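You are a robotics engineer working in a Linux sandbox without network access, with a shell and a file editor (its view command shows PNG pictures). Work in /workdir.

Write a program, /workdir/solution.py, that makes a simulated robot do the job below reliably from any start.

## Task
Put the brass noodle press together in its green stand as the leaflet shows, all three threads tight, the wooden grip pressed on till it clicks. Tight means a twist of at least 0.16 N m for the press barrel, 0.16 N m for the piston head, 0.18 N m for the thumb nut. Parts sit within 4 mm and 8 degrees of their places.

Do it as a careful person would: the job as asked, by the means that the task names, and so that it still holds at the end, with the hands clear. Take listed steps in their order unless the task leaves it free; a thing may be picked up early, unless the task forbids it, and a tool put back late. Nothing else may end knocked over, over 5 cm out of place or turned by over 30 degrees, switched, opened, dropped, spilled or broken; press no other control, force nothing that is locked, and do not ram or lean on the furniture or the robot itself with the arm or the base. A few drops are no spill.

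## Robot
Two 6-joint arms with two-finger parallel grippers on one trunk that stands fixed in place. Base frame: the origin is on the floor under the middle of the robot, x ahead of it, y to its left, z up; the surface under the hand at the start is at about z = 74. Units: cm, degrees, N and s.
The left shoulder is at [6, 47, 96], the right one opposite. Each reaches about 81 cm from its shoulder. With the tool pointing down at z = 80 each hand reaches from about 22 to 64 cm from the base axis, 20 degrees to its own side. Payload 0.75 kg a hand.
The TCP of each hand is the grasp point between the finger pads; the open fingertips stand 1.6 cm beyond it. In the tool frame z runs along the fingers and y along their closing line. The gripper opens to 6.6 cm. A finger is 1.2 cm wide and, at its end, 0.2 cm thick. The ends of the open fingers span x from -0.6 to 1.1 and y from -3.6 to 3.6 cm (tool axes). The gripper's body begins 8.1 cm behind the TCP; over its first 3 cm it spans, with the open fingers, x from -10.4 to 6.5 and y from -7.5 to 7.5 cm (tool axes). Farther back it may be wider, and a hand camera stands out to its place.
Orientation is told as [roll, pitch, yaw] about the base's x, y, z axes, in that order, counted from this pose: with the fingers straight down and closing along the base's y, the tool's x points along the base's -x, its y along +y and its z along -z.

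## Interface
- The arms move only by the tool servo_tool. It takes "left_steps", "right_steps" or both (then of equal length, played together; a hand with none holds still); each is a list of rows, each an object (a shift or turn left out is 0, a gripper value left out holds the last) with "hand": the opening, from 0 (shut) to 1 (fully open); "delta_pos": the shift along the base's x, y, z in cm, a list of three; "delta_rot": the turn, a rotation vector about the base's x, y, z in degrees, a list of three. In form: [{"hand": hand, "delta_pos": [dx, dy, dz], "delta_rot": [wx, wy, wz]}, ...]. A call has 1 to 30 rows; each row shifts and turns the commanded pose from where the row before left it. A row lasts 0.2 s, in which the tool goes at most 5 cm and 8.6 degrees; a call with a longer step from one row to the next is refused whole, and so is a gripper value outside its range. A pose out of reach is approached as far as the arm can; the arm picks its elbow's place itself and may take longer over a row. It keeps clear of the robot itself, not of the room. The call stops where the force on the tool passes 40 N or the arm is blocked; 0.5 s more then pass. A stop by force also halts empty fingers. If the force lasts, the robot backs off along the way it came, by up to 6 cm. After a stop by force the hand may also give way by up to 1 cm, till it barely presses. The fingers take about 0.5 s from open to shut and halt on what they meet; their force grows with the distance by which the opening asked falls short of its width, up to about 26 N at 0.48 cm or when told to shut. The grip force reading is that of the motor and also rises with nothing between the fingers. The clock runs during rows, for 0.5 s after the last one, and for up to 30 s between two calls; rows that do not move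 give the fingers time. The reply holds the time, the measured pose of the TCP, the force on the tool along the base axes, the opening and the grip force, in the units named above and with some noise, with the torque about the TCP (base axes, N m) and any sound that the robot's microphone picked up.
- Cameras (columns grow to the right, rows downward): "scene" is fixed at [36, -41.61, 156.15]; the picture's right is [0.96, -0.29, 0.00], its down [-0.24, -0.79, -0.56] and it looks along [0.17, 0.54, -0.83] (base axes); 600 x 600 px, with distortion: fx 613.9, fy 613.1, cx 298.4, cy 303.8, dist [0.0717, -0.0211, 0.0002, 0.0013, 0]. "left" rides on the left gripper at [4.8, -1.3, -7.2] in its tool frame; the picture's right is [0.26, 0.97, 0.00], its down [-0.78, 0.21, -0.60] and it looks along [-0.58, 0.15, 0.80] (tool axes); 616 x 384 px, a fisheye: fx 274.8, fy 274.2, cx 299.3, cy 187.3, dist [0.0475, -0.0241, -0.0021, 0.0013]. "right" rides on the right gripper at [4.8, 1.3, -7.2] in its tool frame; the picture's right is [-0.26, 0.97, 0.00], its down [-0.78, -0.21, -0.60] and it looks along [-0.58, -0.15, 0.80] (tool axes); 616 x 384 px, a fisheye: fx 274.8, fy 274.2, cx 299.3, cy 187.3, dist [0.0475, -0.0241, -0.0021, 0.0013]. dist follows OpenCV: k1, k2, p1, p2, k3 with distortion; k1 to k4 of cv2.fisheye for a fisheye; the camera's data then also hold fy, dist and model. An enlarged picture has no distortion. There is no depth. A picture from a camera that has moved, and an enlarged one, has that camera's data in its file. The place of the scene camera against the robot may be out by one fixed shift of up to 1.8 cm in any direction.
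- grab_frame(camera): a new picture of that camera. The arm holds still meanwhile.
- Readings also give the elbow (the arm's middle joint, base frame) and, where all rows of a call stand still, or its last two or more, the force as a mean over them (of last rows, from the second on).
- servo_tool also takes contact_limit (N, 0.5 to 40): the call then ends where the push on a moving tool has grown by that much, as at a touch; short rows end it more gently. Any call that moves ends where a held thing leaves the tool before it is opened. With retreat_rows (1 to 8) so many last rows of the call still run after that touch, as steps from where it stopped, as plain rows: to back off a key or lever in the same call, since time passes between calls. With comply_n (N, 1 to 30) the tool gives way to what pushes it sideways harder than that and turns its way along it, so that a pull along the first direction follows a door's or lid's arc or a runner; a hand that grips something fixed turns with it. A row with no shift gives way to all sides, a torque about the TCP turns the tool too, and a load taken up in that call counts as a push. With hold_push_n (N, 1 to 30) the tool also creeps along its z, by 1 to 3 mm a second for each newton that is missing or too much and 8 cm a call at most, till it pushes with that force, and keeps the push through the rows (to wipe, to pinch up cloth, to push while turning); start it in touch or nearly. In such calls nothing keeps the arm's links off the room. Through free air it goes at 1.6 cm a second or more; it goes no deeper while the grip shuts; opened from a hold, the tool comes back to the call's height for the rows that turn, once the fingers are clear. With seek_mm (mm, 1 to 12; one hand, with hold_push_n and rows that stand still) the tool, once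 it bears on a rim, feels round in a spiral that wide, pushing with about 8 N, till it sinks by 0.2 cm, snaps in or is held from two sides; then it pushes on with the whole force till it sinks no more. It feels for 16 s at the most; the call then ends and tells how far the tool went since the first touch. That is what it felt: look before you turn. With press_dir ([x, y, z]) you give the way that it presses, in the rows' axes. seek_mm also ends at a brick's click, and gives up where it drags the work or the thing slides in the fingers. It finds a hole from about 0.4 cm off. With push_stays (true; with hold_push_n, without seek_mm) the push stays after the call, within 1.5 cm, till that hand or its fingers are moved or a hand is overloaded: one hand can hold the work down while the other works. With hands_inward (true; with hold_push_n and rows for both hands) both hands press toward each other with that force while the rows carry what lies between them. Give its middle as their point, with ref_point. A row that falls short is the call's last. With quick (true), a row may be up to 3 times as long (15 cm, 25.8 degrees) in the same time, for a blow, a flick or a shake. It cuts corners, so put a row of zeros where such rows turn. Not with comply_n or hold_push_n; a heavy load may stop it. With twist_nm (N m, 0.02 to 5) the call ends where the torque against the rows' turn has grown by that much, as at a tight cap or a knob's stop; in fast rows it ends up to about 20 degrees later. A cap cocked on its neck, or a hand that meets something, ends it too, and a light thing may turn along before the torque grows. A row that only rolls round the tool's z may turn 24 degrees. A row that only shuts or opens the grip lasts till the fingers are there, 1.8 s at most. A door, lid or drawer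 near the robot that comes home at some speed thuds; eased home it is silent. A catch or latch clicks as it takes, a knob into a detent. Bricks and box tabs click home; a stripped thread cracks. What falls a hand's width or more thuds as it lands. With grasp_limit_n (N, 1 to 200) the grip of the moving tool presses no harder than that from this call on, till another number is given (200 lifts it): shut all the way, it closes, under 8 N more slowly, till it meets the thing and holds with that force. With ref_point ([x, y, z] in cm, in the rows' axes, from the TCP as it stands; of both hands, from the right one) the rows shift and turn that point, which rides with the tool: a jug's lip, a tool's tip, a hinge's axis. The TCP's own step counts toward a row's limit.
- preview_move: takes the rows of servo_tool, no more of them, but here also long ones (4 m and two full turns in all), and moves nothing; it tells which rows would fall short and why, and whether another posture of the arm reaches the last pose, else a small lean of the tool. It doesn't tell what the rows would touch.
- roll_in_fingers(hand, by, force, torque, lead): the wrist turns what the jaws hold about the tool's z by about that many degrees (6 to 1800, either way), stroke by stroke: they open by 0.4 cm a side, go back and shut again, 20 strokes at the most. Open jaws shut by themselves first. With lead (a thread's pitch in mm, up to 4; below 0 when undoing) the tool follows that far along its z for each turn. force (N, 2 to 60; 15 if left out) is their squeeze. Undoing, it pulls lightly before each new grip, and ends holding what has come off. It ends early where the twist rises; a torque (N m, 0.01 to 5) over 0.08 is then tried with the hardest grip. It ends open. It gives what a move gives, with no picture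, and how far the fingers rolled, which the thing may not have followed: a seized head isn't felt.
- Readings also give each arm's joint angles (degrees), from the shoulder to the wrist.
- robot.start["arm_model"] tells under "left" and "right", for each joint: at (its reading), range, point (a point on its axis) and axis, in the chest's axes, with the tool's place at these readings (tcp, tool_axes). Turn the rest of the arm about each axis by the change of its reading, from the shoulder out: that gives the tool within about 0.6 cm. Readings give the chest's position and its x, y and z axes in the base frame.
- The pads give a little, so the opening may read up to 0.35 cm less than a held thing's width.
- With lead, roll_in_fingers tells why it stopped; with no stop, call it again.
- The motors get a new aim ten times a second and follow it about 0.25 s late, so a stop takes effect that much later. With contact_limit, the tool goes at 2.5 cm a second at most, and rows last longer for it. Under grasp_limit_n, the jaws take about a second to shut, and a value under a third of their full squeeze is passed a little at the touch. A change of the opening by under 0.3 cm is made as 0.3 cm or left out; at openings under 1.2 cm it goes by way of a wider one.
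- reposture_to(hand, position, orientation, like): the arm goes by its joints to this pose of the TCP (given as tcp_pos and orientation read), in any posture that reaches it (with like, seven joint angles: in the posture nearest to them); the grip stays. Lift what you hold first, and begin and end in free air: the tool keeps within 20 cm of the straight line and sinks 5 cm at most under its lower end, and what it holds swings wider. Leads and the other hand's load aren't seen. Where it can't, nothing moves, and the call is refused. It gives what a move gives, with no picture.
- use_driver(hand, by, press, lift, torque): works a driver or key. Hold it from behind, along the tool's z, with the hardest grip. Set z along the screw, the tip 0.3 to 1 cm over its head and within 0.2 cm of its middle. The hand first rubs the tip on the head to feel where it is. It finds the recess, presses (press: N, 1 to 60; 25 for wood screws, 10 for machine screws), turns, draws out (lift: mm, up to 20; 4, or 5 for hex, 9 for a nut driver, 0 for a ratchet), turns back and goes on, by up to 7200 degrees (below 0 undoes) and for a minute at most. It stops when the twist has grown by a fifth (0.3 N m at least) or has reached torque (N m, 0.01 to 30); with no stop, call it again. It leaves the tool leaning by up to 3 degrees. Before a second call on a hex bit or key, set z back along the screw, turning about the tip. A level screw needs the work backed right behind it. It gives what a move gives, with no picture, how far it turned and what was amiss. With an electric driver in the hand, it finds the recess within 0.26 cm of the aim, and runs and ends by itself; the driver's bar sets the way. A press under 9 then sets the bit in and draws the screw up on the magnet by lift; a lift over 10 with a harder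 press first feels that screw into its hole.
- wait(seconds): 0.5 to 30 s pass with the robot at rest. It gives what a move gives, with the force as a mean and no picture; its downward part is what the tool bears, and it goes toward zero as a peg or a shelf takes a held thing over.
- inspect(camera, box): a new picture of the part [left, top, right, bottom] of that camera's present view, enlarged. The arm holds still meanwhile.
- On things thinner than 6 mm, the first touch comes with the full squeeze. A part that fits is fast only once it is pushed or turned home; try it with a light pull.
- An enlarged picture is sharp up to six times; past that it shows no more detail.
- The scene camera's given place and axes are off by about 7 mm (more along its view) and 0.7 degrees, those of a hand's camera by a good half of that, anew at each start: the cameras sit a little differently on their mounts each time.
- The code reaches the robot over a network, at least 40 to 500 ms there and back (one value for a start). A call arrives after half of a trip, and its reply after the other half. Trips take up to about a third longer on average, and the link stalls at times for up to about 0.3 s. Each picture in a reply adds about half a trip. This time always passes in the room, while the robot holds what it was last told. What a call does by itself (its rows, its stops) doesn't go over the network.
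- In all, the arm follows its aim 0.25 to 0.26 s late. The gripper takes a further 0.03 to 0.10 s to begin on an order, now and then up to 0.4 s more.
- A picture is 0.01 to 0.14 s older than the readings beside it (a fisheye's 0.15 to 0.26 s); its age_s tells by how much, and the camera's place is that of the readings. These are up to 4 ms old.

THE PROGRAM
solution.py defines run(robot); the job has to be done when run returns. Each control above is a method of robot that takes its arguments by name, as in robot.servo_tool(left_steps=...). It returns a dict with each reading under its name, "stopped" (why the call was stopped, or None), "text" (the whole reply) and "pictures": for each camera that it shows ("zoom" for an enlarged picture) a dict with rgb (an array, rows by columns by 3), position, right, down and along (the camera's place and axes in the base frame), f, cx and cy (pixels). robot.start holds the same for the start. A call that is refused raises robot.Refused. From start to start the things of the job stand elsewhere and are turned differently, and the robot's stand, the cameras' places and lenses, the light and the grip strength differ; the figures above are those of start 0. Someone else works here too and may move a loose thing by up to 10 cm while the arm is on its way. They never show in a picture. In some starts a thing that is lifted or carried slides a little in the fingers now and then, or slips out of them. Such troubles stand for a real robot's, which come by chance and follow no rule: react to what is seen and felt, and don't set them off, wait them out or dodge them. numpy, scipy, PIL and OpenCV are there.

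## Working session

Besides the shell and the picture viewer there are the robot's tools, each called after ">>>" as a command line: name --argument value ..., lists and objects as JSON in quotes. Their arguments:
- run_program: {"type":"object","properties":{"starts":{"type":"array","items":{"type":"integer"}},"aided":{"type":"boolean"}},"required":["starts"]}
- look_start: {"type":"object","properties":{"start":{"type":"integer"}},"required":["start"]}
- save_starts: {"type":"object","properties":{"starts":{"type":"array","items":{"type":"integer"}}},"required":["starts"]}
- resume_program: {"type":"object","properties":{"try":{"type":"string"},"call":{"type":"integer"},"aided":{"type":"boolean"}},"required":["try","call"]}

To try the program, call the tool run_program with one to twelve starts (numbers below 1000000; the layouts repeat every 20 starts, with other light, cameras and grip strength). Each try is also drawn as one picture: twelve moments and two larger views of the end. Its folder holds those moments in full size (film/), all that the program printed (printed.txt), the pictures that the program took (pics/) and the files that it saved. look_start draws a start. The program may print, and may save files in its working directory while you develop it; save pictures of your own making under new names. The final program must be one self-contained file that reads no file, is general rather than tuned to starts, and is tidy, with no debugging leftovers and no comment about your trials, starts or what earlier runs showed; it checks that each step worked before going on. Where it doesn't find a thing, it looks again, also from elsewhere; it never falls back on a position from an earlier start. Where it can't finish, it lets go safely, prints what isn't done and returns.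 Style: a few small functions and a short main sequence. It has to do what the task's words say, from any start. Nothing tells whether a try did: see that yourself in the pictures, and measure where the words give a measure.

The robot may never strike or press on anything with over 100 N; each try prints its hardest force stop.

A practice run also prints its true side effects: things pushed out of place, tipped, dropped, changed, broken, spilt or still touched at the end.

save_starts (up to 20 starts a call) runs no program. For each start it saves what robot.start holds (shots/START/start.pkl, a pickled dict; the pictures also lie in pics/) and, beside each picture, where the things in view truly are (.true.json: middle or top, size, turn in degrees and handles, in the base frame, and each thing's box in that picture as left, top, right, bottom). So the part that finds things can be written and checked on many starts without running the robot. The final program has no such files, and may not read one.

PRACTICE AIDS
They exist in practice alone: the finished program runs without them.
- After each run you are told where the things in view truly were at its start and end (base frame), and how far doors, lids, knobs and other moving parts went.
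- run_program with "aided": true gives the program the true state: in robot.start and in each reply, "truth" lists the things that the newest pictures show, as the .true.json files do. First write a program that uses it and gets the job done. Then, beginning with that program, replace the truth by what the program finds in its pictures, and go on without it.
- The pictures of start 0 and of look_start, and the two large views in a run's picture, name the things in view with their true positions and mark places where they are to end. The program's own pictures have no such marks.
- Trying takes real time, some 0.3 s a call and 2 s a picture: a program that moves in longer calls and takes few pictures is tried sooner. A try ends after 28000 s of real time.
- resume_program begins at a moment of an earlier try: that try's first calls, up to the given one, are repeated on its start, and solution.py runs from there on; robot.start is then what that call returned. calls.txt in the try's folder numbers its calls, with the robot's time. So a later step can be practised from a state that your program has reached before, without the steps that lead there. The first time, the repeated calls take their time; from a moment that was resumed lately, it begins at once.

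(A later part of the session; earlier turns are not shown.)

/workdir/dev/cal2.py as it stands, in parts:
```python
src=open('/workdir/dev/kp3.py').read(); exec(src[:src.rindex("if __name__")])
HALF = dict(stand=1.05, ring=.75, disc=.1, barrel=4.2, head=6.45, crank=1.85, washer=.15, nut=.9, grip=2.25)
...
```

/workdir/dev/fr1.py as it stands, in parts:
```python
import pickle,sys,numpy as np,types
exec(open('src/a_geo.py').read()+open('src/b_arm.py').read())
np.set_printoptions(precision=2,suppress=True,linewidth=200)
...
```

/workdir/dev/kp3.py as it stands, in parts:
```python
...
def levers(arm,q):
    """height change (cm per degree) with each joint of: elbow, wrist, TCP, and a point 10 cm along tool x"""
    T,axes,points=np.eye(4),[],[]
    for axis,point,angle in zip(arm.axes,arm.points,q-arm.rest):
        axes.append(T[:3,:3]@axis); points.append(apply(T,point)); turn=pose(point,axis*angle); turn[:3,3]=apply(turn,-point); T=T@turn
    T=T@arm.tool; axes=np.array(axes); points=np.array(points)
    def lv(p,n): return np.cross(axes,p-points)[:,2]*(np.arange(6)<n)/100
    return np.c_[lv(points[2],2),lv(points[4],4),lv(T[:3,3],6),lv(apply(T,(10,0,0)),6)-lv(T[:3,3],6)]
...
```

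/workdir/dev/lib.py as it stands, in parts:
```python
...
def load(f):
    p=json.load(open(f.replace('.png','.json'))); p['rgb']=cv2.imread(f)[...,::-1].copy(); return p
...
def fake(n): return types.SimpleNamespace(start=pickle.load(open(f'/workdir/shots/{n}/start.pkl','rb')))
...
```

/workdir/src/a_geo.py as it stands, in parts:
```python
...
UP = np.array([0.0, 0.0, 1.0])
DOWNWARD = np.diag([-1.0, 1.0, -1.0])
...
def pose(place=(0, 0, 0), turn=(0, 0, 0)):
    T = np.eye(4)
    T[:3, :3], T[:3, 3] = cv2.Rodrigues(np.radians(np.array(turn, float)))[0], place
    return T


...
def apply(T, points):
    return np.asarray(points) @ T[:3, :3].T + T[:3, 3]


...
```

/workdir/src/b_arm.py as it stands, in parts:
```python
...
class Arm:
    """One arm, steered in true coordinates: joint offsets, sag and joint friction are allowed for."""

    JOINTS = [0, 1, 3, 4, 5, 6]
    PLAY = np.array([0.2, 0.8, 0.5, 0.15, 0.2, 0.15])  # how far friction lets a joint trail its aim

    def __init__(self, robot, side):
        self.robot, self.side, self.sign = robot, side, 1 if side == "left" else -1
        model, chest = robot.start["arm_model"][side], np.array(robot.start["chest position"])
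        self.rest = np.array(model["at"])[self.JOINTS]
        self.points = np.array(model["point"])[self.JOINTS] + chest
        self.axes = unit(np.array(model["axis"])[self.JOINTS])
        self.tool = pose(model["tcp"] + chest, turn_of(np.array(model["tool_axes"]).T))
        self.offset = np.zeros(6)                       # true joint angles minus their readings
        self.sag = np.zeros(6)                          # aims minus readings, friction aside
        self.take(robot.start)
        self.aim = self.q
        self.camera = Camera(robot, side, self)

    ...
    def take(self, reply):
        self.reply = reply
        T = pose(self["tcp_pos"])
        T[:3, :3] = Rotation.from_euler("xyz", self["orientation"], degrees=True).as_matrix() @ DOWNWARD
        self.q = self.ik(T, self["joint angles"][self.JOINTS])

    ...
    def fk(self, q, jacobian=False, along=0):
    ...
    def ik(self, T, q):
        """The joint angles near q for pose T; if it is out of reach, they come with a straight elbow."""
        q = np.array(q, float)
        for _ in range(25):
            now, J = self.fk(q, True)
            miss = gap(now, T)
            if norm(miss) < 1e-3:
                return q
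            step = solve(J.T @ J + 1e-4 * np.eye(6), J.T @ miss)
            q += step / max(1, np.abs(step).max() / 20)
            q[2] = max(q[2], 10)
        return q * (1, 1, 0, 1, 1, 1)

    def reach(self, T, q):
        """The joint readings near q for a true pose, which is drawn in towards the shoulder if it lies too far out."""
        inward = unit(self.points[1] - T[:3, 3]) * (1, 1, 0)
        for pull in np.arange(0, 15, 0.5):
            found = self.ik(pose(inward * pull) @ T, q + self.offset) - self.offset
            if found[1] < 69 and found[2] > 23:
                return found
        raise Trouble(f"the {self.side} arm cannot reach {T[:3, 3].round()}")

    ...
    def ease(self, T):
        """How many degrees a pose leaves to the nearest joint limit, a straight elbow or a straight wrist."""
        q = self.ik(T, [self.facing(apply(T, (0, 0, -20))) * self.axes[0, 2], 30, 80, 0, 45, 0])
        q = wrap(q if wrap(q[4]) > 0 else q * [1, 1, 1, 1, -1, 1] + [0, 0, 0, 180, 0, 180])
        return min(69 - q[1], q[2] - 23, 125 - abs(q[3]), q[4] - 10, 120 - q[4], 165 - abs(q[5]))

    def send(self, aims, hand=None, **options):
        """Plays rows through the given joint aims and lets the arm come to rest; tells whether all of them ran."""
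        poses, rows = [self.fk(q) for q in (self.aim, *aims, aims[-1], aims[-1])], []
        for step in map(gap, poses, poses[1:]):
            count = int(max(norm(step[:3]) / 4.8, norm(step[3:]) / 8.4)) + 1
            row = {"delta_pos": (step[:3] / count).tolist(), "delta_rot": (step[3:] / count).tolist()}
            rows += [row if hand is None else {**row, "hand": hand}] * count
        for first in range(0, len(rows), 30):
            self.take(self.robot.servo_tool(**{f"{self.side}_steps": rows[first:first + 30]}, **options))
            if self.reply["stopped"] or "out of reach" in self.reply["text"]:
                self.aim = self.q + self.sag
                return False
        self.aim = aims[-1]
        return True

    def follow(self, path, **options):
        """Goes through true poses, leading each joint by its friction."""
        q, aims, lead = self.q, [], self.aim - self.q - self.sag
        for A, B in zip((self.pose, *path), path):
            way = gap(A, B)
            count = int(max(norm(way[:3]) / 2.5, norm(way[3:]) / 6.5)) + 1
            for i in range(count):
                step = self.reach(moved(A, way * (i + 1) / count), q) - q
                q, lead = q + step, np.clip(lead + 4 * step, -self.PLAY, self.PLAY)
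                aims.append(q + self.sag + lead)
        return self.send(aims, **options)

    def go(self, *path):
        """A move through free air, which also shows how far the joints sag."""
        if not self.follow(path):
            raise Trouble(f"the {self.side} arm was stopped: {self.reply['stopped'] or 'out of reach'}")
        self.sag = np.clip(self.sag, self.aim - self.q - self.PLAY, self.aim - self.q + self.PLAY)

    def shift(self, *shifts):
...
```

```bash
cd /workdir && cat dev/show.py; python3 dev/show.py runs/036_start16 400 530 4 400; sed -n 322,326p runs/036_start16/notes.txt | cut -c1-200; python3 - <<'E'
import pickle
L=pickle.load(open('/workdir/runs/036_start16/log.pkl','rb'))
for i in list(range(400,411))+list(range(497,530)):
    n,k,o=L[i]
    t={x['name'].split()[-1]:x for x in o.get('truth',[])}
    print(i,n,o.get('right_tcp_pos'),o.get('right_force'),[ (a,t[a]['centre'],t[a]['tilt']) for a in ('washer','head','crank') if a in t])
E
```

```text
exec(open('/workdir/dev/lib.py').read())
_o={}
def pic_of(run,pic):
    if run not in _o:
        _o[run]={}
        for f in sorted(glob.glob(run+'/pics/*_zoom.json')):
            j=json.load(open(f)); _o[run][(*j['position'],j['cx'],j['cy'],j['age_s'])]=f[:-4]+'png'
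    return _o[run][(*map(float,pic['position']),pic['cx'],pic['cy'],pic['age_s'])]
def view_of(run,L):
    p=dict(L['pic']); p['rgb']=cv2.imread(pic_of(run,p))[...,::-1].copy()
    sc=[(f,L['hand']) for f in gripper(L['opening'])[:2]] if L['hand'] is not None else []
    return View(p,L['view'],sc+[(s,T) for n,T in L['others'].items() for s in SHAPES[n]])
def looks(pat):
    out=[]
    for run in sorted(glob.glob('/workdir/runs/'+pat+'*')):
        if os.path.exists(run+'/looks.pkl'): out+=[dict(L,run=run) for L in pickle.load(open(run+'/looks.pkl','rb'))]
    return out
if __name__=='__main__' and 'show' in sys.argv[0]:
    a,b=int(sys.argv[2]),int(sys.argv[3]); ims=[]
    for L in looks(sys.argv[1]):
        if a<=L['call']<=b:
            v=view_of(L['run'],L); ims.append(label(draw(v,SHAPES[L['name']],L['T']),f"{L['call']} {L['name']} {L['match']:.2f}"))
    cols=int(sys.argv[4]) if len(sys.argv)>4 else 4
    mont(ims,cols,int(sys.argv[5]) if len(sys.argv)>5 else 400)
    settle right calls 404-403 miss [ 0.04 -0.02  0.07] rot [-0.44  0.09 -1.22]
    lower right calls 404-408 miss [-0.05 -0.12 -0.5 ] F [-5.9 -6.5  2.1]
  look 409 right washer held True m=0.76 moved [-0.01 -0.03 -0.    0.06  0.17 -0.04] sd [0.07 0.02 0.02] ERR [ 0.14 -0.09  0.14  0.    1.11  1.  ]
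   seated False
set_down ['', 'washer', 130] call 410 t=1026.5
400 servo_tool [51.22, 3.02, 97.03] [0.8, 1.6, 5.7] [('washer', [51.1, 3.9, 96.6], 0), ('head', [51.1, 4.0, 89.2], 0), ('crank', [51.1, 4.0, 94.7], 0)]
401 servo_tool [51.13, 3.14, 97.08] [0.9, 3.0, 3.6] [('washer', [51.1, 4.0, 96.6], 0), ('head', [51.1, 4.0, 89.2], 0), ('crank', [51.1, 4.0, 94.7], 0)]
402 inspect None None [('washer', [51.1, 4.0, 96.6], 0), ('head', [51.1, 4.0, 89.2], 0), ('crank', [51.1, 4.0, 94.7], 0)]
403 inspect None None [('washer', [51.1, 4.0, 96.6], 0), ('head', [51.1, 4.0, 89.2], 0), ('crank', [51.1, 4.0, 94.7], 0)]
404 servo_tool [51.18, 3.14, 96.5] [1.6, 2.2, 4.6] [('washer', [51.1, 4.0, 96.0], 0), ('head', [51.1, 4.0, 89.2], 0), ('crank', [51.1, 4.0, 94.7], 0)]
405 servo_tool [51.19, 3.14, 95.94] [-0.7, -0.3, 4.7] [('washer', [51.1, 4.1, 95.5], 1), ('head', [51.1, 4.0, 89.2], 0), ('crank', [51.1, 4.0, 94.7], 0)]
406 servo_tool [51.32, 3.24, 95.94] [4.1, 5.6, 7.8] [('washer', [51.2, 4.2, 95.5], 1), ('head', [51.2, 4.1, 89.2], 0), ('crank', [51.2, 4.1, 94.7], 0)]
407 servo_tool [51.38, 3.27, 95.95] [5.0, 8.2, 8.8] [('washer', [51.2, 4.2, 95.5], 1), ('head', [51.2, 4.1, 89.2], 1), ('crank', [51.2, 4.1, 94.7], 1)]
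408 servo_tool [51.26, 3.17, 95.91] [-5.9, -6.5, 2.1] [('washer', [51.1, 4.1, 95.4], 1), ('head', [51.1, 4.0, 89.2], 0), ('crank', [51.1, 4.0, 94.7], 0)]
409 inspect None None [('washer', [51.1, 4.1, 95.4], 1), ('head', [51.1, 4.0, 89.2], 0), ('crank', [51.1, 4.0, 94.7], 0)]
410 servo_tool [51.24, 3.21, 99.16] [-0.6, -1.2, -5.7] [('washer', [51.2, 4.1, 98.7], 1), ('head', [51.1, 4.0, 89.2], 0), ('crank', [51.1, 4.0, 94.7], 0)]
497 servo_tool [51.14, 3.09, 97.33] [-0.9, -0.9, 2.7] [('washer', [51.0, 3.9, 96.5], 1), ('head', [51.1, 4.0, 89.2], 0), ('crank', [51.1, 4.0, 94.7], 0)]
498 servo_tool [51.24, 3.33, 97.47] [-1.3, -0.2, 3.1] [('washer', [51.1, 4.1, 96.6], 1), ('head', [51.1, 4.0, 89.2], 0), ('crank', [51.1, 4.0, 94.7], 0)]
499 servo_tool [51.2, 3.22, 97.48] [1.5, 3.7, 4.2] [('washer', [51.1, 4.0, 96.6], 1), ('head', [51.1, 4.0, 89.2], 0), ('crank', [51.1, 4.0, 94.7], 0)]
500 servo_tool [51.13, 3.13, 96.68] [3.5, 3.0, 3.3] [('washer', [51.0, 3.9, 95.8], 0), ('head', [51.1, 4.0, 89.2], 0), ('crank', [51.1, 4.0, 94.7], 0)]
501 servo_tool [51.23, 3.17, 96.28] [0.7, 1.8, 4.4] [('washer', [51.1, 4.0, 95.4], 1), ('head', [51.1, 4.0, 89.2], 0), ('crank', [51.1, 4.0, 94.7], 0)]
502 servo_tool [51.28, 3.19, 96.08] [0.5, 1.1, 6.0] [('washer', [51.2, 4.0, 95.2], 1), ('head', [51.1, 4.0, 89.2], 0), ('crank', [51.1, 4.0, 94.7], 0)]
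503 servo_tool [51.29, 3.21, 96.07] [-0.8, 0.2, 4.8] [('washer', [51.2, 4.0, 95.2], 1), ('head', [51.1, 4.0, 89.2], 0), ('crank', [51.1, 4.0, 94.7], 0)]
504 servo_tool [51.38, 3.29, 96.08] [4.9, 5.9, 6.6] [('washer', [51.3, 4.1, 95.2], 1), ('head', [51.2, 4.1, 89.2], 0), ('crank', [51.2, 4.1, 94.7], 0)]
505 servo_tool [51.39, 3.31, 96.09] [-0.9, 0.6, 7.2] [('washer', [51.3, 4.1, 95.3], 1), ('head', [51.2, 4.1, 89.2], 0), ('crank', [51.2, 4.1, 94.7], 0)]
506 servo_tool [51.33, 3.25, 96.06] [-7.4, -8.1, 3.1] [('washer', [51.2, 4.1, 95.2], 1), ('head', [51.1, 4.0, 89.2], 0), ('crank', [51.1, 4.1, 94.7], 0)]
507 inspect None None [('washer', [51.2, 4.1, 95.2], 1), ('head', [51.1, 4.0, 89.2], 0), ('crank', [51.1, 4.1, 94.7], 0)]
508 servo_tool [51.17, 3.2, 99.45] [1.3, 0.5, -5.6] [('washer', [51.1, 4.0, 98.6], 1), ('head', [51.1, 4.0, 89.2], 0), ('crank', [51.1, 4.0, 94.7], 0)]
509 inspect None None [('washer', [51.1, 4.0, 98.6], 1), ('head', [51.1, 4.0, 89.2], 0), ('crank', [51.1, 4.0, 94.7], 0)]
510 inspect None None [('washer', [51.1, 4.0, 98.7], 1), ('head', [51.1, 4.0, 89.2], 0), ('crank', [51.1, 4.0, 94.7], 0)]
511 servo_tool [51.35, 3.27, 98.74] [-13.5, -14.0, -3.5] [('washer', [51.3, 4.1, 97.9], 0), ('head', [51.1, 4.0, 89.2], 0), ('crank', [51.1, 4.0, 94.7], 0)]
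512 servo_tool [50.99, 3.63, 98.15] [-0.7, -0.1, 3.8] [('washer', [50.9, 4.4, 97.3], 1), ('head', [51.1, 4.0, 89.2], 0), ('crank', [51.1, 4.0, 94.7], 0)]
513 servo_tool [51.23, 3.16, 97.46] [1.9, 1.0, 4.8] [('washer', [51.1, 4.0, 96.6], 1), ('head', [51.1, 4.0, 89.2], 0), ('crank', [51.1, 4.0, 94.7], 0)]
514 inspect None None [('washer', [51.1, 4.0, 96.6], 1), ('head', [51.1, 4.0, 89.2], 0), ('crank', [51.1, 4.0, 94.7], 0)]
515 inspect None None [('washer', [51.1, 4.0, 96.6], 1), ('head', [51.1, 4.0, 89.2], 0), ('crank', [51.1, 4.0, 94.7], 0)]
516 servo_tool [51.29, 3.21, 97.49] [0.9, 1.6, 3.7] [('washer', [51.2, 4.0, 96.7], 1), ('head', [51.1, 4.0, 89.2], 0), ('crank', [51.1, 4.0, 94.7], 0)]
517 servo_tool [51.17, 3.21, 97.4] [-1.3, 0.0, 3.2] [('washer', [51.1, 4.0, 96.6], 1), ('head', [51.1, 4.0, 89.2], 0), ('crank', [51.1, 4.0, 94.7], 0)]
518 servo_tool [51.24, 3.16, 97.39] [-2.8, -1.6, 2.5] [('washer', [51.1, 4.0, 96.5], 1), ('head', [51.1, 4.0, 89.2], 0), ('crank', [51.1, 4.0, 94.7], 0)]
519 servo_tool [51.33, 3.19, 96.79] [1.3, 1.7, 4.3] [('washer', [51.2, 4.0, 96.0], 1), ('head', [51.1, 4.0, 89.2], 0), ('crank', [51.1, 4.0, 94.7], 0)]
520 servo_tool [51.29, 3.18, 96.27] [1.3, 1.8, 4.4] [('washer', [51.2, 4.0, 95.4], 1), ('head', [51.1, 4.0, 89.2], 0), ('crank', [51.1, 4.0, 94.7], 0)]
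521 servo_tool [51.31, 3.19, 96.07] [1.3, 2.3, 4.5] [('washer', [51.2, 4.0, 95.2], 1), ('head', [51.1, 4.0, 89.2], 0), ('crank', [51.1, 4.1, 94.7], 0)]
522 servo_tool [51.36, 3.25, 96.06] [6.7, 6.6, 7.2] [('washer', [51.2, 4.1, 95.2], 1), ('head', [51.2, 4.1, 89.2], 0), ('crank', [51.2, 4.1, 94.7], 0)]
523 servo_tool [51.41, 3.29, 96.06] [1.8, 3.2, 6.7] [('washer', [51.3, 4.1, 95.2], 2), ('head', [51.2, 4.1, 89.2], 0), ('crank', [51.2, 4.1, 94.7], 0)]
524 servo_tool [51.44, 3.34, 96.07] [4.8, 5.2, 8.2] [('washer', [51.3, 4.2, 95.2], 2), ('head', [51.2, 4.1, 89.2], 0), ('crank', [51.3, 4.2, 94.7], 0)]
525 servo_tool [51.33, 3.25, 96.06] [1.0, 1.5, 3.8] [('washer', [51.2, 4.1, 95.2], 1), ('head', [51.1, 4.0, 89.2], 0), ('crank', [51.1, 4.1, 94.7], 0)]
526 inspect None None [('washer', [51.2, 4.1, 95.2], 1), ('head', [51.1, 4.0, 89.2], 0), ('crank', [51.1, 4.1, 94.7], 0)]
527 servo_tool [51.34, 3.27, 96.09] [5.1, 5.9, 2.0] [('washer', [51.1, 4.1, 94.5], 0), ('head', [51.1, 4.0, 89.2], 0), ('crank', [51.1, 4.1, 94.7], 0)]
528 servo_tool [51.54, 3.33, 98.69] [0.2, 0.5, -5.9] [('washer', [51.1, 4.1, 94.5], 0), ('head', [51.1, 4.0, 89.2], 0), ('crank', [51.1, 4.1, 94.7], 0)]
529 inspect None None [('washer', [51.1, 4.1, 94.5], 0), ('head', [51.1, 4.0, 89.2], 0), ('crank', [51.1, 4.1, 94.7], 0)]Traceback (most recent call last):
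  File "/workdir/dev/show.py", line 24, in <module>
    mont(ims,cols,int(sys.argv[5]) if len(sys.argv)>5 else 400)
    ~~~~^^^^^^^^^^^^^^^^^^^^^^^^^^^^^^^^^^^^^^^^^^^^^^^^^^^^^^^
  File "<string>", line 17, in mont
IndexError: list index out of range
```

View /tmp/m.png

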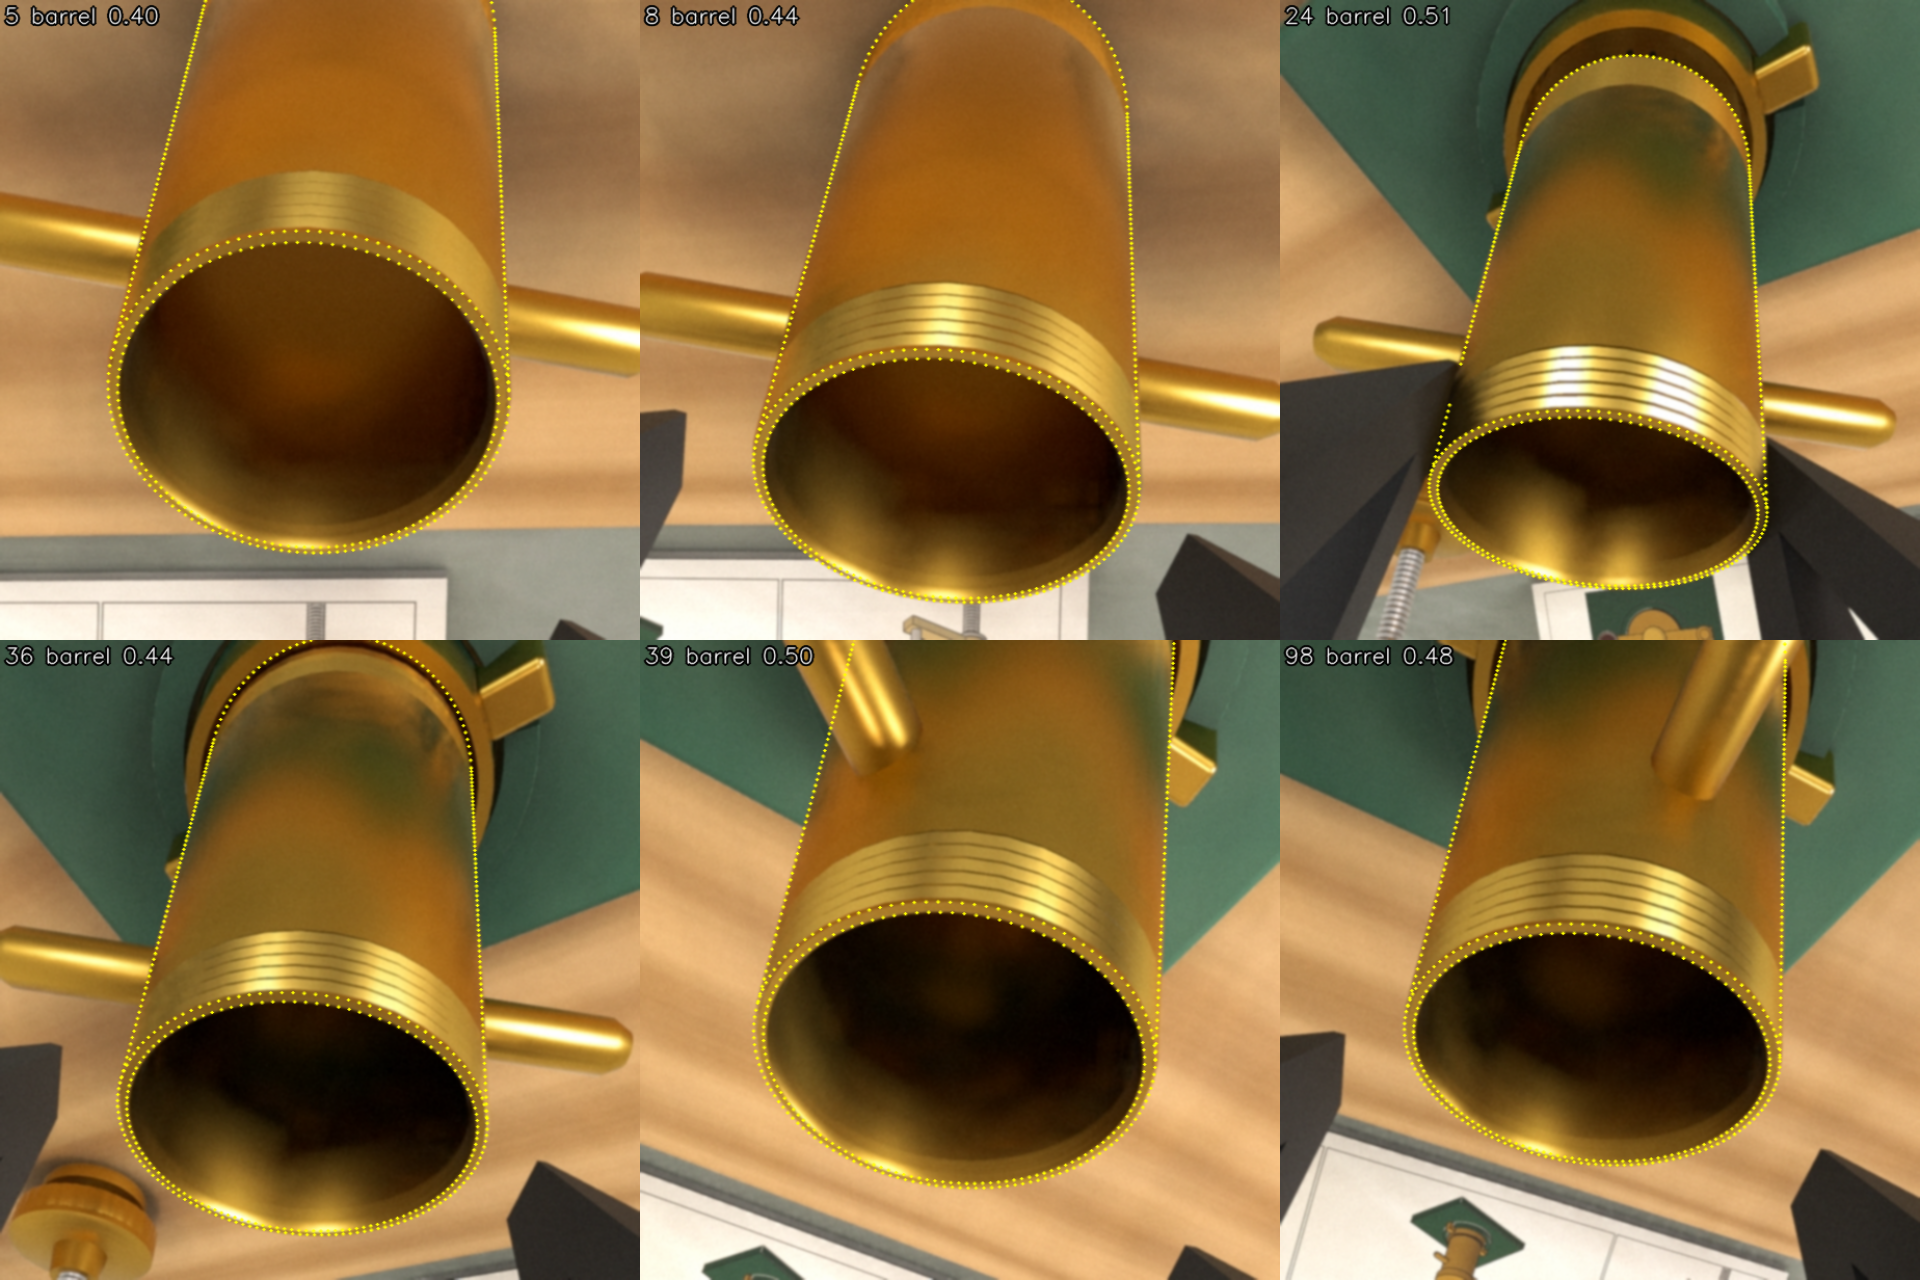

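```bash
cd /workdir && python3 dev/show.py 036_start16 400 530 6 300; sed -n 326,345p runs/036_start15/notes.txt | cut -c1-200; python3 - <<'E'
import pickle
L=pickle.load(open('/workdir/runs/036_start15/log.pkl','rb'))
for i in list(range(388,405)):
    n,k,o=L[i]
    t={x['name'].split()[-1]:x for x in o.get('truth',[])}
    print(i,n,o.get('right_tcp_pos'),o.get('right_force'),o.get('right_joint angles'),[ (a,t[a]['centre'],t[a]['tilt']) for a in ('washer','head') if a in t])
E
```

```text
    settle right calls 385-384 miss [-0.1  -0.02  0.03] rot [ 0.34 -1.02 -0.42]
    lower right calls 385-389 miss [-0.04  0.02  0.05] F [-5.2 -4.4  5.4]
    grip right calls 390-390 0 -> 2.08 TRUE [47.2, -24.0, 75.9] yaw -90.0 tilt 2
place ['', 'washer', 155] call 390 t=1086.5
set_down ['', 'washer', 155] call 391 t=1092.5
  look 392 right washer held True m=0.66 moved [-0.01  0.1  -0.05  0.93  1.33 -0.12] sd [0.09 0.03 0.03] ERR [-0.19  0.08 -0.02  0.    3.73  4.  ]
  look 393 right head  True m=0.64 moved [-0.   -0.02 -0.03  0.03 -0.02 -0.  ] sd [0.02 0.01 0.02] ERR [-0.09  0.04  0.02  0.    0.25  0.  ]
    settle right calls 394-401 miss [ 0.    0.02 -0.05] rot [-0.23  0.28 -0.9 ]
  look 403 right washer held False m=0.18 moved [-0.01  0.02 -0.08 -0.04 -0.77  0.01] sd [0.1  0.04 0.03] ERR [-0.14  0.06  0.69  0.    1.24 38.  ]
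set_down TROUBLE the washer is not seen in the hand call 403
place TROUBLE the washer is not seen in the hand call 403
fit TROUBLE the washer is not seen in the hand call 403
let_go [''] call 403 t=None
    grip right calls 404-404 0 -> 2.04 TRUE [51.0, 4.0, 96.6] yaw -19.0 tilt 38
    settle right calls 406-408 miss [-0.02 -0.08  0.03] rot [ 0.41 -0.04 -0.23]
    lower right calls 409-417 miss [-0.36 -0.21  0.02] F [-0.7  0.6 10.2]
    grip left calls 418-418 6.6 -> 6.56 TRUE [47.4, -23.8, 76.0] yaw -75.0 tilt 6
    grip right calls 419-419 3.46 -> 3.44 TRUE [47.4, -23.8, 75.8] yaw -74.0 tilt 0
    grip right calls 421-421 6.6 -> 6.56 TRUE [47.4, -23.8, 75.8] yaw -74.0 tilt 0
fit ['', 'washer'] call 421 t=1164.8
388 servo_tool [46.79, -24.45, 77.19] [-6.0, -4.3, 5.8] [41.4, 33.2, 0.0, 116.1, -89.8, 30.3, 126.8] [('washer', [47.1, -24.0, 75.8], 0), ('head', [51.0, 4.0, 89.2], 0)]
389 servo_tool [46.8, -24.45, 76.98] [-5.2, -4.4, 5.4] [41.4, 33.6, 0.0, 116.0, -90.2, 30.3, 127.4] [('washer', [47.1, -24.0, 75.8], 0), ('head', [51.0, 4.0, 89.2], 0)]
390 servo_tool [46.89, -24.46, 76.96] [-4.0, -4.0, 3.1] [41.4, 33.8, 0.0, 116.0, -91.1, 30.6, 128.4] [('washer', [47.2, -24.0, 75.9], 2), ('head', [51.0, 4.0, 89.2], 0)]
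391 servo_tool [50.71, 2.8, 97.57] [-12.5, -12.1, -1.6] [45.6, 42.9, 0.0, 48.6, 10.9, 51.3, -18.8] [('washer', [50.8, 3.5, 96.6], 4), ('head', [51.0, 4.0, 89.2], 0)]
392 inspect None None None [('washer', [50.8, 3.5, 96.6], 4), ('head', [51.0, 4.0, 89.2], 0)]
393 inspect None None None [('washer', [50.8, 3.5, 96.6], 4), ('head', [51.0, 4.0, 89.2], 0)]
394 servo_tool [50.57, 3.35, 97.26] [16.3, 16.2, 1.0] [46.1, 42.2, 0.0, 51.1, 11.0, 47.4, -21.0] [('washer', [50.7, 4.1, 96.3], 1), ('head', [51.0, 4.0, 89.2], 0)]
395 servo_tool [50.83, 3.52, 99.76] [2.1, 3.5, 4.3] [45.9, 41.8, 0.0, 47.8, 11.4, 49.6, -21.8] [('washer', [50.9, 4.3, 98.8], 0), ('head', [51.0, 4.0, 89.2], 0)]
396 servo_tool [51.01, 3.64, 96.17] [15.4, 16.3, 1.7] [45.8, 43.4, 0.0, 51.4, 12.6, 45.3, -23.3] [('washer', [51.1, 4.4, 95.2], 41), ('head', [50.7, 3.7, 89.2], 2)]
397 servo_tool [51.08, 3.01, 99.09] [1.1, 2.3, 4.4] [45.3, 41.2, 0.0, 50.2, 12.2, 47.9, -23.0] [('washer', [51.2, 3.8, 98.2], 38), ('head', [51.0, 4.0, 89.2], 0)]
398 servo_tool [50.73, 3.19, 97.5] [2.7, 3.2, 3.8] [45.7, 41.1, 0.0, 53.4, 12.5, 44.9, -23.3] [('washer', [50.8, 3.9, 96.5], 39), ('head', [51.0, 4.0, 89.2], 0)]
399 servo_tool [51.11, 3.35, 97.59] [1.1, 2.4, 4.7] [45.5, 42.1, 0.0, 51.6, 12.5, 45.7, -23.3] [('washer', [51.2, 4.1, 96.7], 38), ('head', [51.0, 4.0, 89.2], 0)]
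400 servo_tool [50.87, 3.38, 97.66] [-0.1, 2.0, 3.2] [45.7, 41.8, 0.0, 51.9, 12.3, 45.6, -23.1] [('washer', [51.0, 4.1, 96.7], 38), ('head', [51.0, 4.0, 89.2], 0)]
401 servo_tool [50.95, 3.24, 97.64] [1.6, 3.2, 4.9] [45.6, 41.6, 0.0, 52.4, 12.6, 45.4, -23.5] [('washer', [51.0, 4.0, 96.7], 38), ('head', [51.0, 4.0, 89.2], 0)]
402 inspect None None None [('washer', [51.0, 4.0, 96.7], 38), ('head', [51.0, 4.0, 89.2], 0)]
403 inspect None None None [('washer', [51.0, 4.0, 96.7], 38), ('head', [51.0, 4.0, 89.2], 0)]
404 servo_tool [50.94, 3.21, 97.5] [-1.2, -0.4, 3.0] [45.5, 41.6, 0.0, 52.4, 12.6, 45.4, -23.5] [('washer', [51.0, 4.0, 96.6], 38), ('head', [51.0, 4.0, 89.2], 0)]
```

View /tmp/m.png

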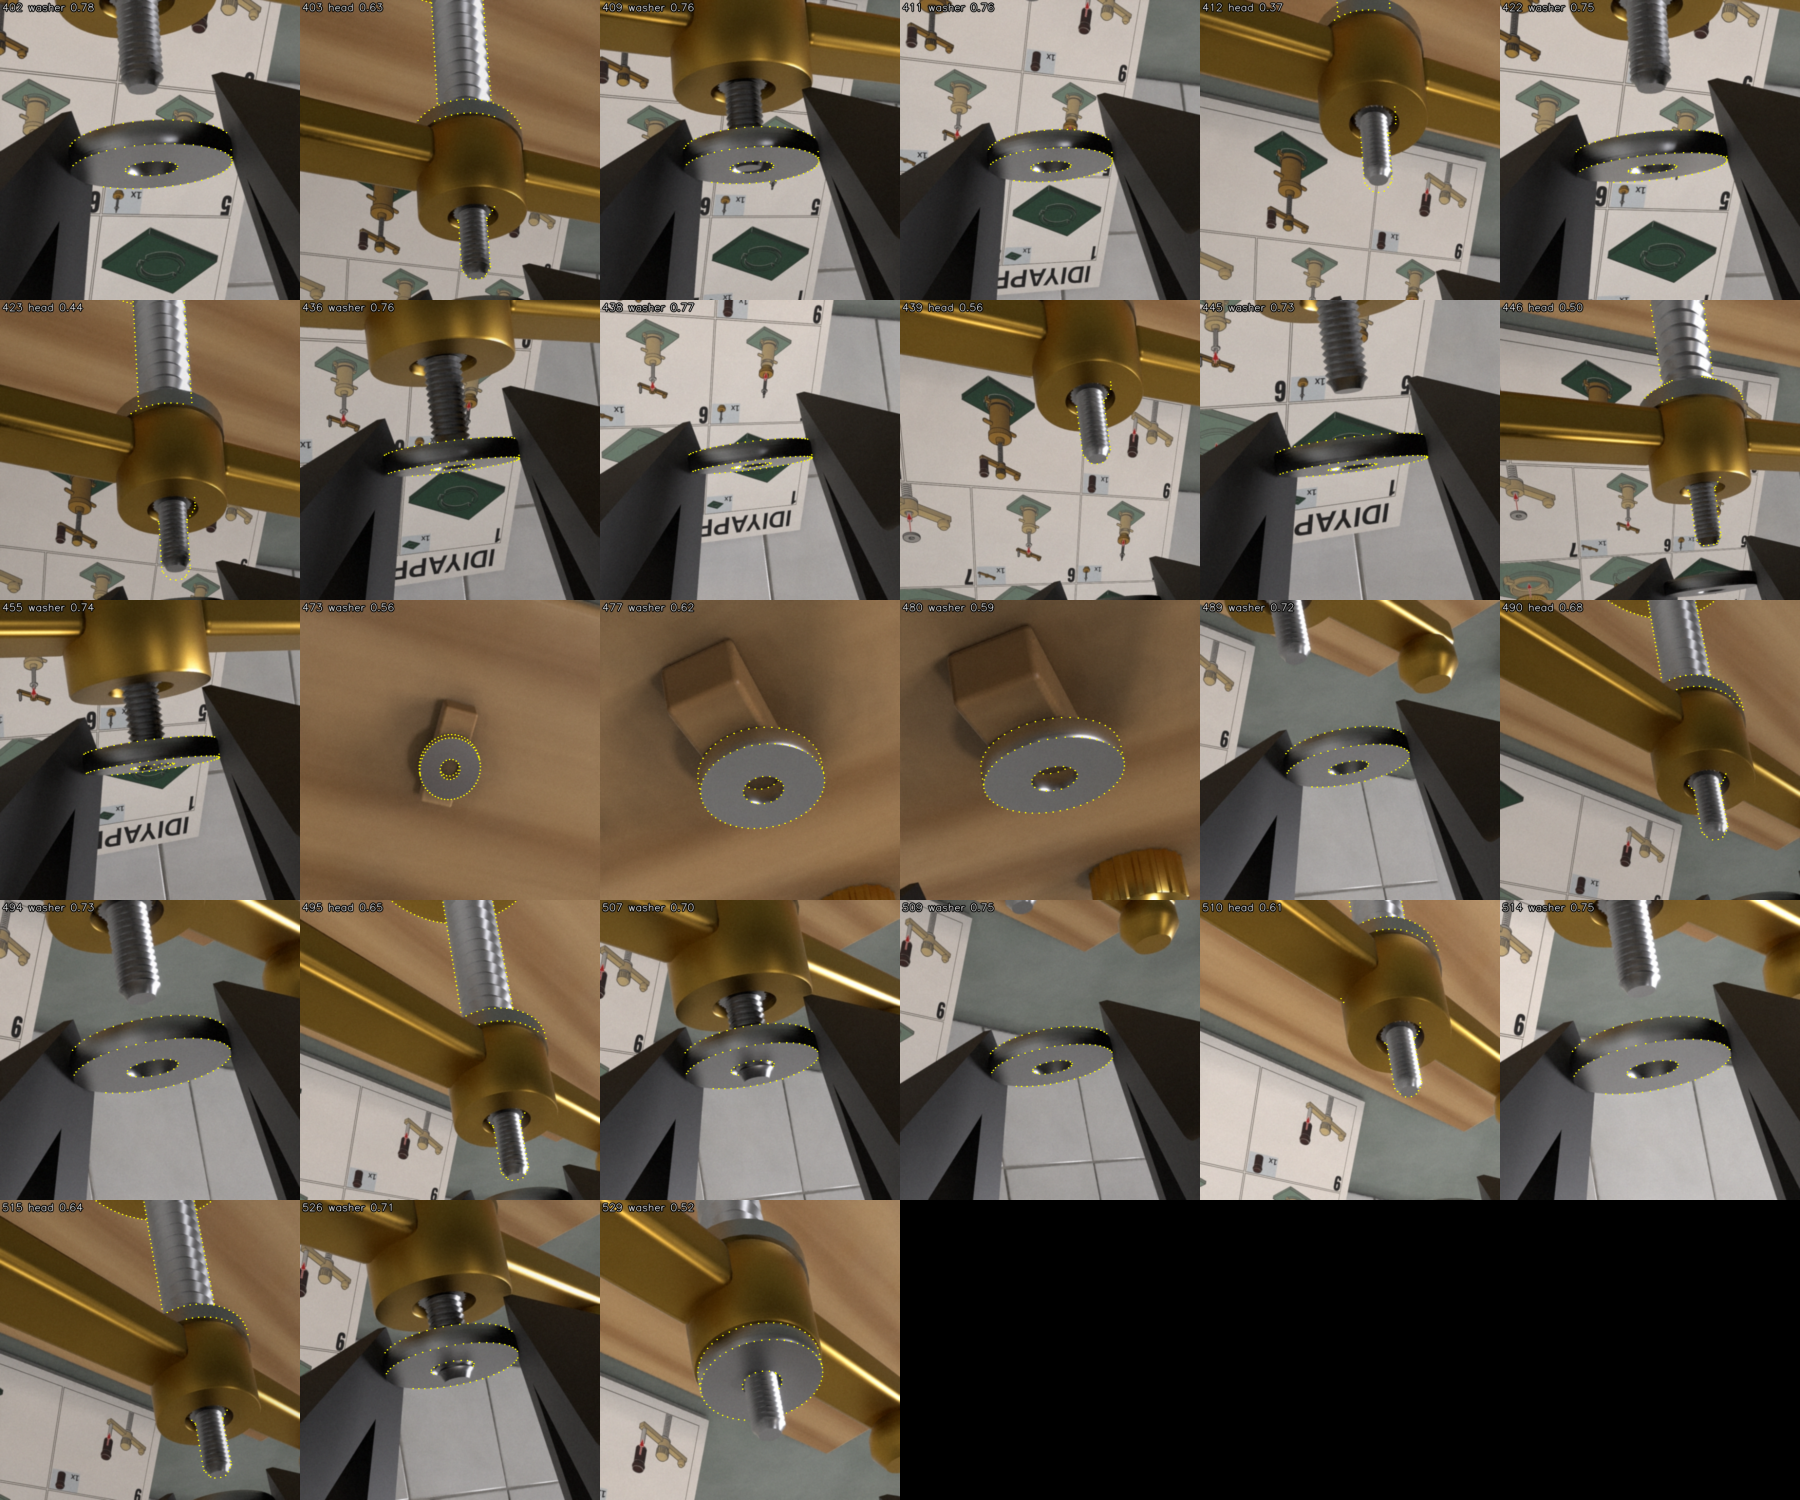

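```bash
cd /workdir && cat > /tmp/a.py <<'E'
src=open('/workdir/dev/kp3.py').read(); exec(src[:src.rindex("if __name__")])
for st in (0,3,7):
  for side in ('left','right'):
    arm=Arm(fake(st),side)
    if st==0:
        print(arm.points, arm.axes, arm.tool[:3,3], 'wrist', apply(inv(arm.tool),arm.points[4]))
    for q in (arm.q,np.array([45,45,50,20,50,10.]))[:2 if st==0 else 1]:
        L=levers(arm,q); m=np.array([0,2.78*L[1,0]+1.47*L[1,1],1.82*L[2,1]-.12*L[2,2],3.25*L[3,2],1.88*L[4,2],0])
        wrist,tool=(arm.fk(q,True,a)[1][2] for a in (-20,0))
        m2=np.array([0, 2.44*wrist[1] - 1.6*wrist[2], 0.98*wrist[2], 1.86*tool[3], 1.08*tool[4], 0])
        print(st,side,q,m,m2)
    C=pose(arm.pose[:3,3]+0.85*UP); C[:3,:3]=DOWNWARD
    print('   init aim-q',arm.ik(C,arm.q)-arm.q)
E
python3 /tmp/a.py; grep -n -B12 -A6 "cannot reach" runs/036_start0/notes.txt | cut -c1-220 | head -60; cat dev/cal2.py
```

```text
[[  5.99  47.    91.19]
 [  5.99  47.    95.99]
 [ 15.84  38.01 123.51]
 [ 30.55  24.56 121.89]
 [ 37.91  17.84 121.08]
 [ 37.74  17.99 110.6 ]] [[ 0.    0.   -1.  ]
 [ 0.67  0.74  0.  ]
 [ 0.67  0.74  0.  ]
 [-0.74  0.67  0.08]
 [ 0.67  0.74  0.  ]
 [ 0.02 -0.01  1.  ]] [ 37.6   18.13 101.11] wrist [ -0.     0.   -19.97]
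0 left [42.39 14.58 80.08  0.04 86.58 42.14] [ 0.   -1.01 -0.51  0.    0.01  0.  ] [ 0.   -1.01 -0.51  0.    0.01  0.  ]
0 left [45. 45. 50. 20. 50. 10.] [ 0.   -1.52 -0.49  0.17 -0.2   0.  ] [ 0.   -1.52 -0.51  0.17 -0.2   0.  ]
   init aim-q [ 0.01 -0.96 -0.25 -0.01  0.01  0.21]
[[  5.99 -47.    91.18]
 [  5.99 -47.    95.99]
 [ 14.59 -36.12 123.25]
 [ 26.88 -20.58 120.53]
 [ 33.03 -12.81 119.17]
 [ 32.87 -12.99 108.7 ]] [[ 0.    0.    1.  ]
 [-0.78  0.62  0.  ]
 [-0.78  0.62  0.  ]
 [ 0.61  0.78 -0.14]
 [-0.78  0.62  0.  ]
 [-0.02 -0.02 -1.  ]] [ 32.73 -13.15  99.2 ] wrist [ -0.02  -0.   -19.98]
0 right [51.68 15.75 82.04  0.04 83.52 51.32] [ 0.   -1.03 -0.51  0.    0.01  0.  ] [ 0.   -1.03 -0.51  0.    0.01  0.  ]
0 right [45. 45. 50. 20. 50. 10.] [ 0.   -1.52 -0.49  0.17 -0.2   0.  ] [ 0.   -1.52 -0.51  0.17 -0.2   0.  ]
   init aim-q [ 0.   -1.09 -0.05 -0.   -0.13  0.31]
3 left [60.12 13.67 69.55  0.06 97.97 59.87] [ 0.   -0.99 -0.51  0.    0.01  0.  ] [ 0.   -0.99 -0.51  0.    0.01  0.  ]
   init aim-q [ 0.01 -0.65 -0.72 -0.02  0.2   0.21]
3 right [50.59  9.72 82.97  0.08 88.54 50.34] [ 0.   -0.91 -0.51  0.    0.01  0.  ] [ 0.   -0.9  -0.51  0.    0.01  0.  ]
   init aim-q [ 0.02 -0.89 -0.43 -0.04  0.11  0.23]
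7 left [51.78 15.95 73.3  -0.02 92.13 51.53] [ 0.   -1.03 -0.51 -0.    0.01  0.  ] [ 0.   -1.03 -0.51 -0.    0.01  0.  ]
   init aim-q [-0.03 -0.96 -0.23  0.06 -0.17  0.18]
7 right [53.3  23.17 63.63  0.15 94.57 52.85] [ 0.   -1.17 -0.51  0.    0.01  0.  ] [ 0.   -1.17 -0.51  0.    0.01  0.  ]
   init aim-q [ 0.05 -0.97 -0.11 -0.11 -0.26  0.45]
297-    lower right calls 344-349 miss [-0.17  0.04  0.02] F [-6.1 -2.2  4.5]
298-    grip right calls 350-350 0 -> 2.22 TRUE [47.4, -13.2, 76.8] yaw -78.0 tilt 1
299-place ['', 'crank', 0] call 350 t=965.5
300-set_down ['', 'crank', 0] call 351 t=970.5
301-  look 352 right crank held True m=0.64 moved [ 0.2   0.03 -0.   -0.08  1.53  0.15] sd [0.01 0.01 0.01] ERR [-0.08  0.27  0.03  0.16  2.67  3.  ]
302-  look 353 right head  True m=0.58 moved [-0.02  0.01  0.01 -0.12  0.05  0.  ] sd [0.04 0.05 0.04] ERR [-0.09  0.14  0.02  0.    0.39  0.  ]
303-   >> 355 servo_tool right hand out of reach, approached as far as the arm can: row 2 (row 2: the arm is stretched; short by 1.1 cm and 0.0 degrees)
304-set_down TROUBLE the right arm was stopped: out of reach call 355
305-place TROUBLE the right arm was stopped: out of reach call 355
306-fit TROUBLE the right arm was stopped: out of reach call 355
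307-let_go [''] call 355 t=974.9
308-    grip right calls 356-356 0 -> 2.22 TRUE [50.6, 4.2, 104.3] yaw -89.0 tilt 1
309:let_go TROUBLE the right arm cannot reach [ 50.   4. 112.] call 356
310-let_go [''] call 356 t=976.4
311-    grip right calls 357-357 0 -> 2.22 TRUE [50.6, 4.2, 104.2] yaw -89.0 tilt 1
312-    settle right calls 359-361 miss [0.01 0.04 0.03] rot [ 0.18  1.07 -0.31]
313-    lower right calls 362-366 miss [-0.23 -0.03 -0.04] F [-7.2 -3.4  6. ]
314-    grip left calls 367-367 6.6 -> 6.59 TRUE [47.3, -13.3, 76.8] yaw -80.0 tilt 2
315-    grip right calls 368-368 3.72 -> 3.74 TRUE [47.3, -13.2, 76.7] yaw -80.0 tilt 0
src=open('/workdir/dev/kp3.py').read(); exec(src[:src.rindex("if __name__")])
HALF = dict(stand=1.05, ring=.75, disc=.1, barrel=4.2, head=6.45, crank=1.85, washer=.15, nut=.9, grip=2.25)
out={}
for run in sorted(glob.glob('runs/036*'))+sorted(glob.glob('runs/033*')):
    K=pickle.load(open(run+'/looks.pkl','rb')); L=pickle.load(open(run+'/log.pkl','rb')); rb=fake(int(run.split('_start')[1]))
    for side in ('left','right'):
        arm=Arm(rb,side); obs=[]
        for k in K:
            if k['cam']!=side or not k['ok'] or k['match']<0.4 or not k['truth'] or k['held']: continue
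            if k['truth']['tilt']>0: continue
            seen=inv(k['view'])@k['T']; t=k['truth']
            true=pose((t['centre'][0],t['centre'][1],t['foot_top_z'][0]),UP*t['yaw'])
            if k['name']=='crank': continue
            obs.append(dict(call=k['call'],name=k['name'],q=k['q'],seen=seen,true=true,lv=levers(arm,k['q']),cal=not k['cal'],given=inv(arm.fk(k['q']))@camera_pose(k['pic'])))
        out[run,side]=(obs,arm.rest,arm.points,arm.axes,arm.tool,arm.camera.given)
pickle.dump(out,open('/tmp/cal2.pkl','wb'))
print({k:len(v[0]) for k,v in out.items()})
o=out['runs/036_start7','right']; print([ (x['name'],gap(o[5],x['given'])) for x in o[0]][:4])
```

```bash
cd /workdir && cp -r src /tmp/src_036 && python3 - <<'E'
p='src/b_arm.py'; s=open(p).read()
def rep(a,b,n=1):
    global s
    assert s.count(a)==n,(a,s.count(a)); s=s.replace(a,b)
rep('''    PLAY = np.array([0.2, 0.8, 0.5, 0.15, 0.2, 0.15])  # how far friction lets a joint trail its aim
''','''    PLAY = np.array([0.22, 0.8, 0.45, 0.1, 0.15, 0.22])  # how far friction lets a joint trail its aim
    STRAIGHT = 12                                        # the reading of a straight elbow
''')
rep('''        self.sag = np.zeros(6)                          # aims minus readings, friction aside
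        self.take(robot.start)
        self.aim = self.q
''','''        self.trim = np.zeros(6)                         # the sag that the arm's own weight does not explain
        self.take(robot.start)
        self.aim = self.q + self.sag(self.q)
''')
rep('''            q[2] = max(q[2], 10)
        return q * (1, 1, 0, 1, 1, 1)
''','''            q[2] = max(q[2], self.STRAIGHT)
        return np.r_[q[:2], self.STRAIGHT, q[3:]]

    def sag(self, q):
        """What the joints' aims have to add to readings q to bear the arm, friction aside."""
        wrist, tool = (self.fk(q, True, along)[1][2] for along in (-20, 0))
        return self.trim + (0, 2.44 * wrist[1] - 1.6 * wrist[2], 0.98 * wrist[2], 1.86 * tool[3], 1.08 * tool[4], 0)
''')
rep('found[1] < 69 and found[2] > 23','found[1] < 68 and found[2] > 30')
rep('min(69 - q[1], q[2] - 23,','min(67 - q[1], q[2] - self.offset[2] - 32,')
rep('min(67 - q[1], q[2] - self.offset[2] - 32,','min(67 - q[1], q[2] - 32,')
rep('''[0, 0, 0, 180, 0, 180])
''','''[0, 0, 0, 180, 0, 180])
''')
rep('''                self.aim = self.q + self.sag
                return False''','''                self.trim = np.zeros(6)
                self.aim = self.q + 0.8 * self.sag(self.q)
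                return False''')
rep('self.aim - self.q - self.sag\n','self.aim - self.q - self.sag(self.q)\n')
rep('aims.append(q + self.sag + lead)','aims.append(q + self.sag(q) + lead)')
rep('''        self.sag = np.clip(self.sag, self.aim - self.q - self.PLAY, self.aim - self.q + self.PLAY)
''','''        lead = self.aim - self.q - self.sag(self.q)
        self.trim += lead - np.clip(lead, -self.PLAY, self.PLAY)
''')
open(p,'w').write(s)
E
grep -n "offset" src/*.py
```

```text
src/b_arm.py:6:    """One arm, steered in true coordinates: joint offsets, sag and joint friction are allowed for."""
src/b_arm.py:19:        self.offset = np.zeros(6)                       # true joint angles minus their readings
src/b_arm.py:36:        return self.fk(self.q + self.offset)
src/b_arm.py:71:            found = self.ik(pose(inward * pull) @ T, q + self.offset) - self.offset
src/c_shapes.py:66:        normals, offsets = self.hull.equations[:, :3], self.hull.equations[:, 3] - 0.6 * self.skin
src/c_shapes.py:68:        crossing = -(points @ normals.T + offsets) / slope
src/d_see.py:68:        offsets = steps[2:-2] + peak * (left - right) / np.minimum(2 * (left + right) - 4 * middle, -1e-6)
src/d_see.py:69:        return offsets, peak * contrast / (contrast + 0.08 ** 2)
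src/d_see.py:104:        offsets, strengths = view.crossings(pixels, normals, int(3 * blur + 1))
src/d_see.py:107:            shares = strengths * np.exp(-0.5 * ((offsets - (J @ step)[:, None]) / blur) ** 2)
src/d_see.py:110:            step = solve(information, prior @ known + J.T * weights @ (shares * offsets).sum(1))
src/e_bench.py:205:    """Finds the arms' joint offsets, the cameras' mounts and the stand's pose from views of the stand."""
src/e_bench.py:212:            arm.offset, arm.camera.mount = own[:6], pose(own[6:9], own[9:]) @ arm.camera.given
src/e_bench.py:214:        errors = [gap(arm.fk(q + arm.offset) @ arm.camera.mount @ seen, stand.pose) for arm, q, seen in shots]
```

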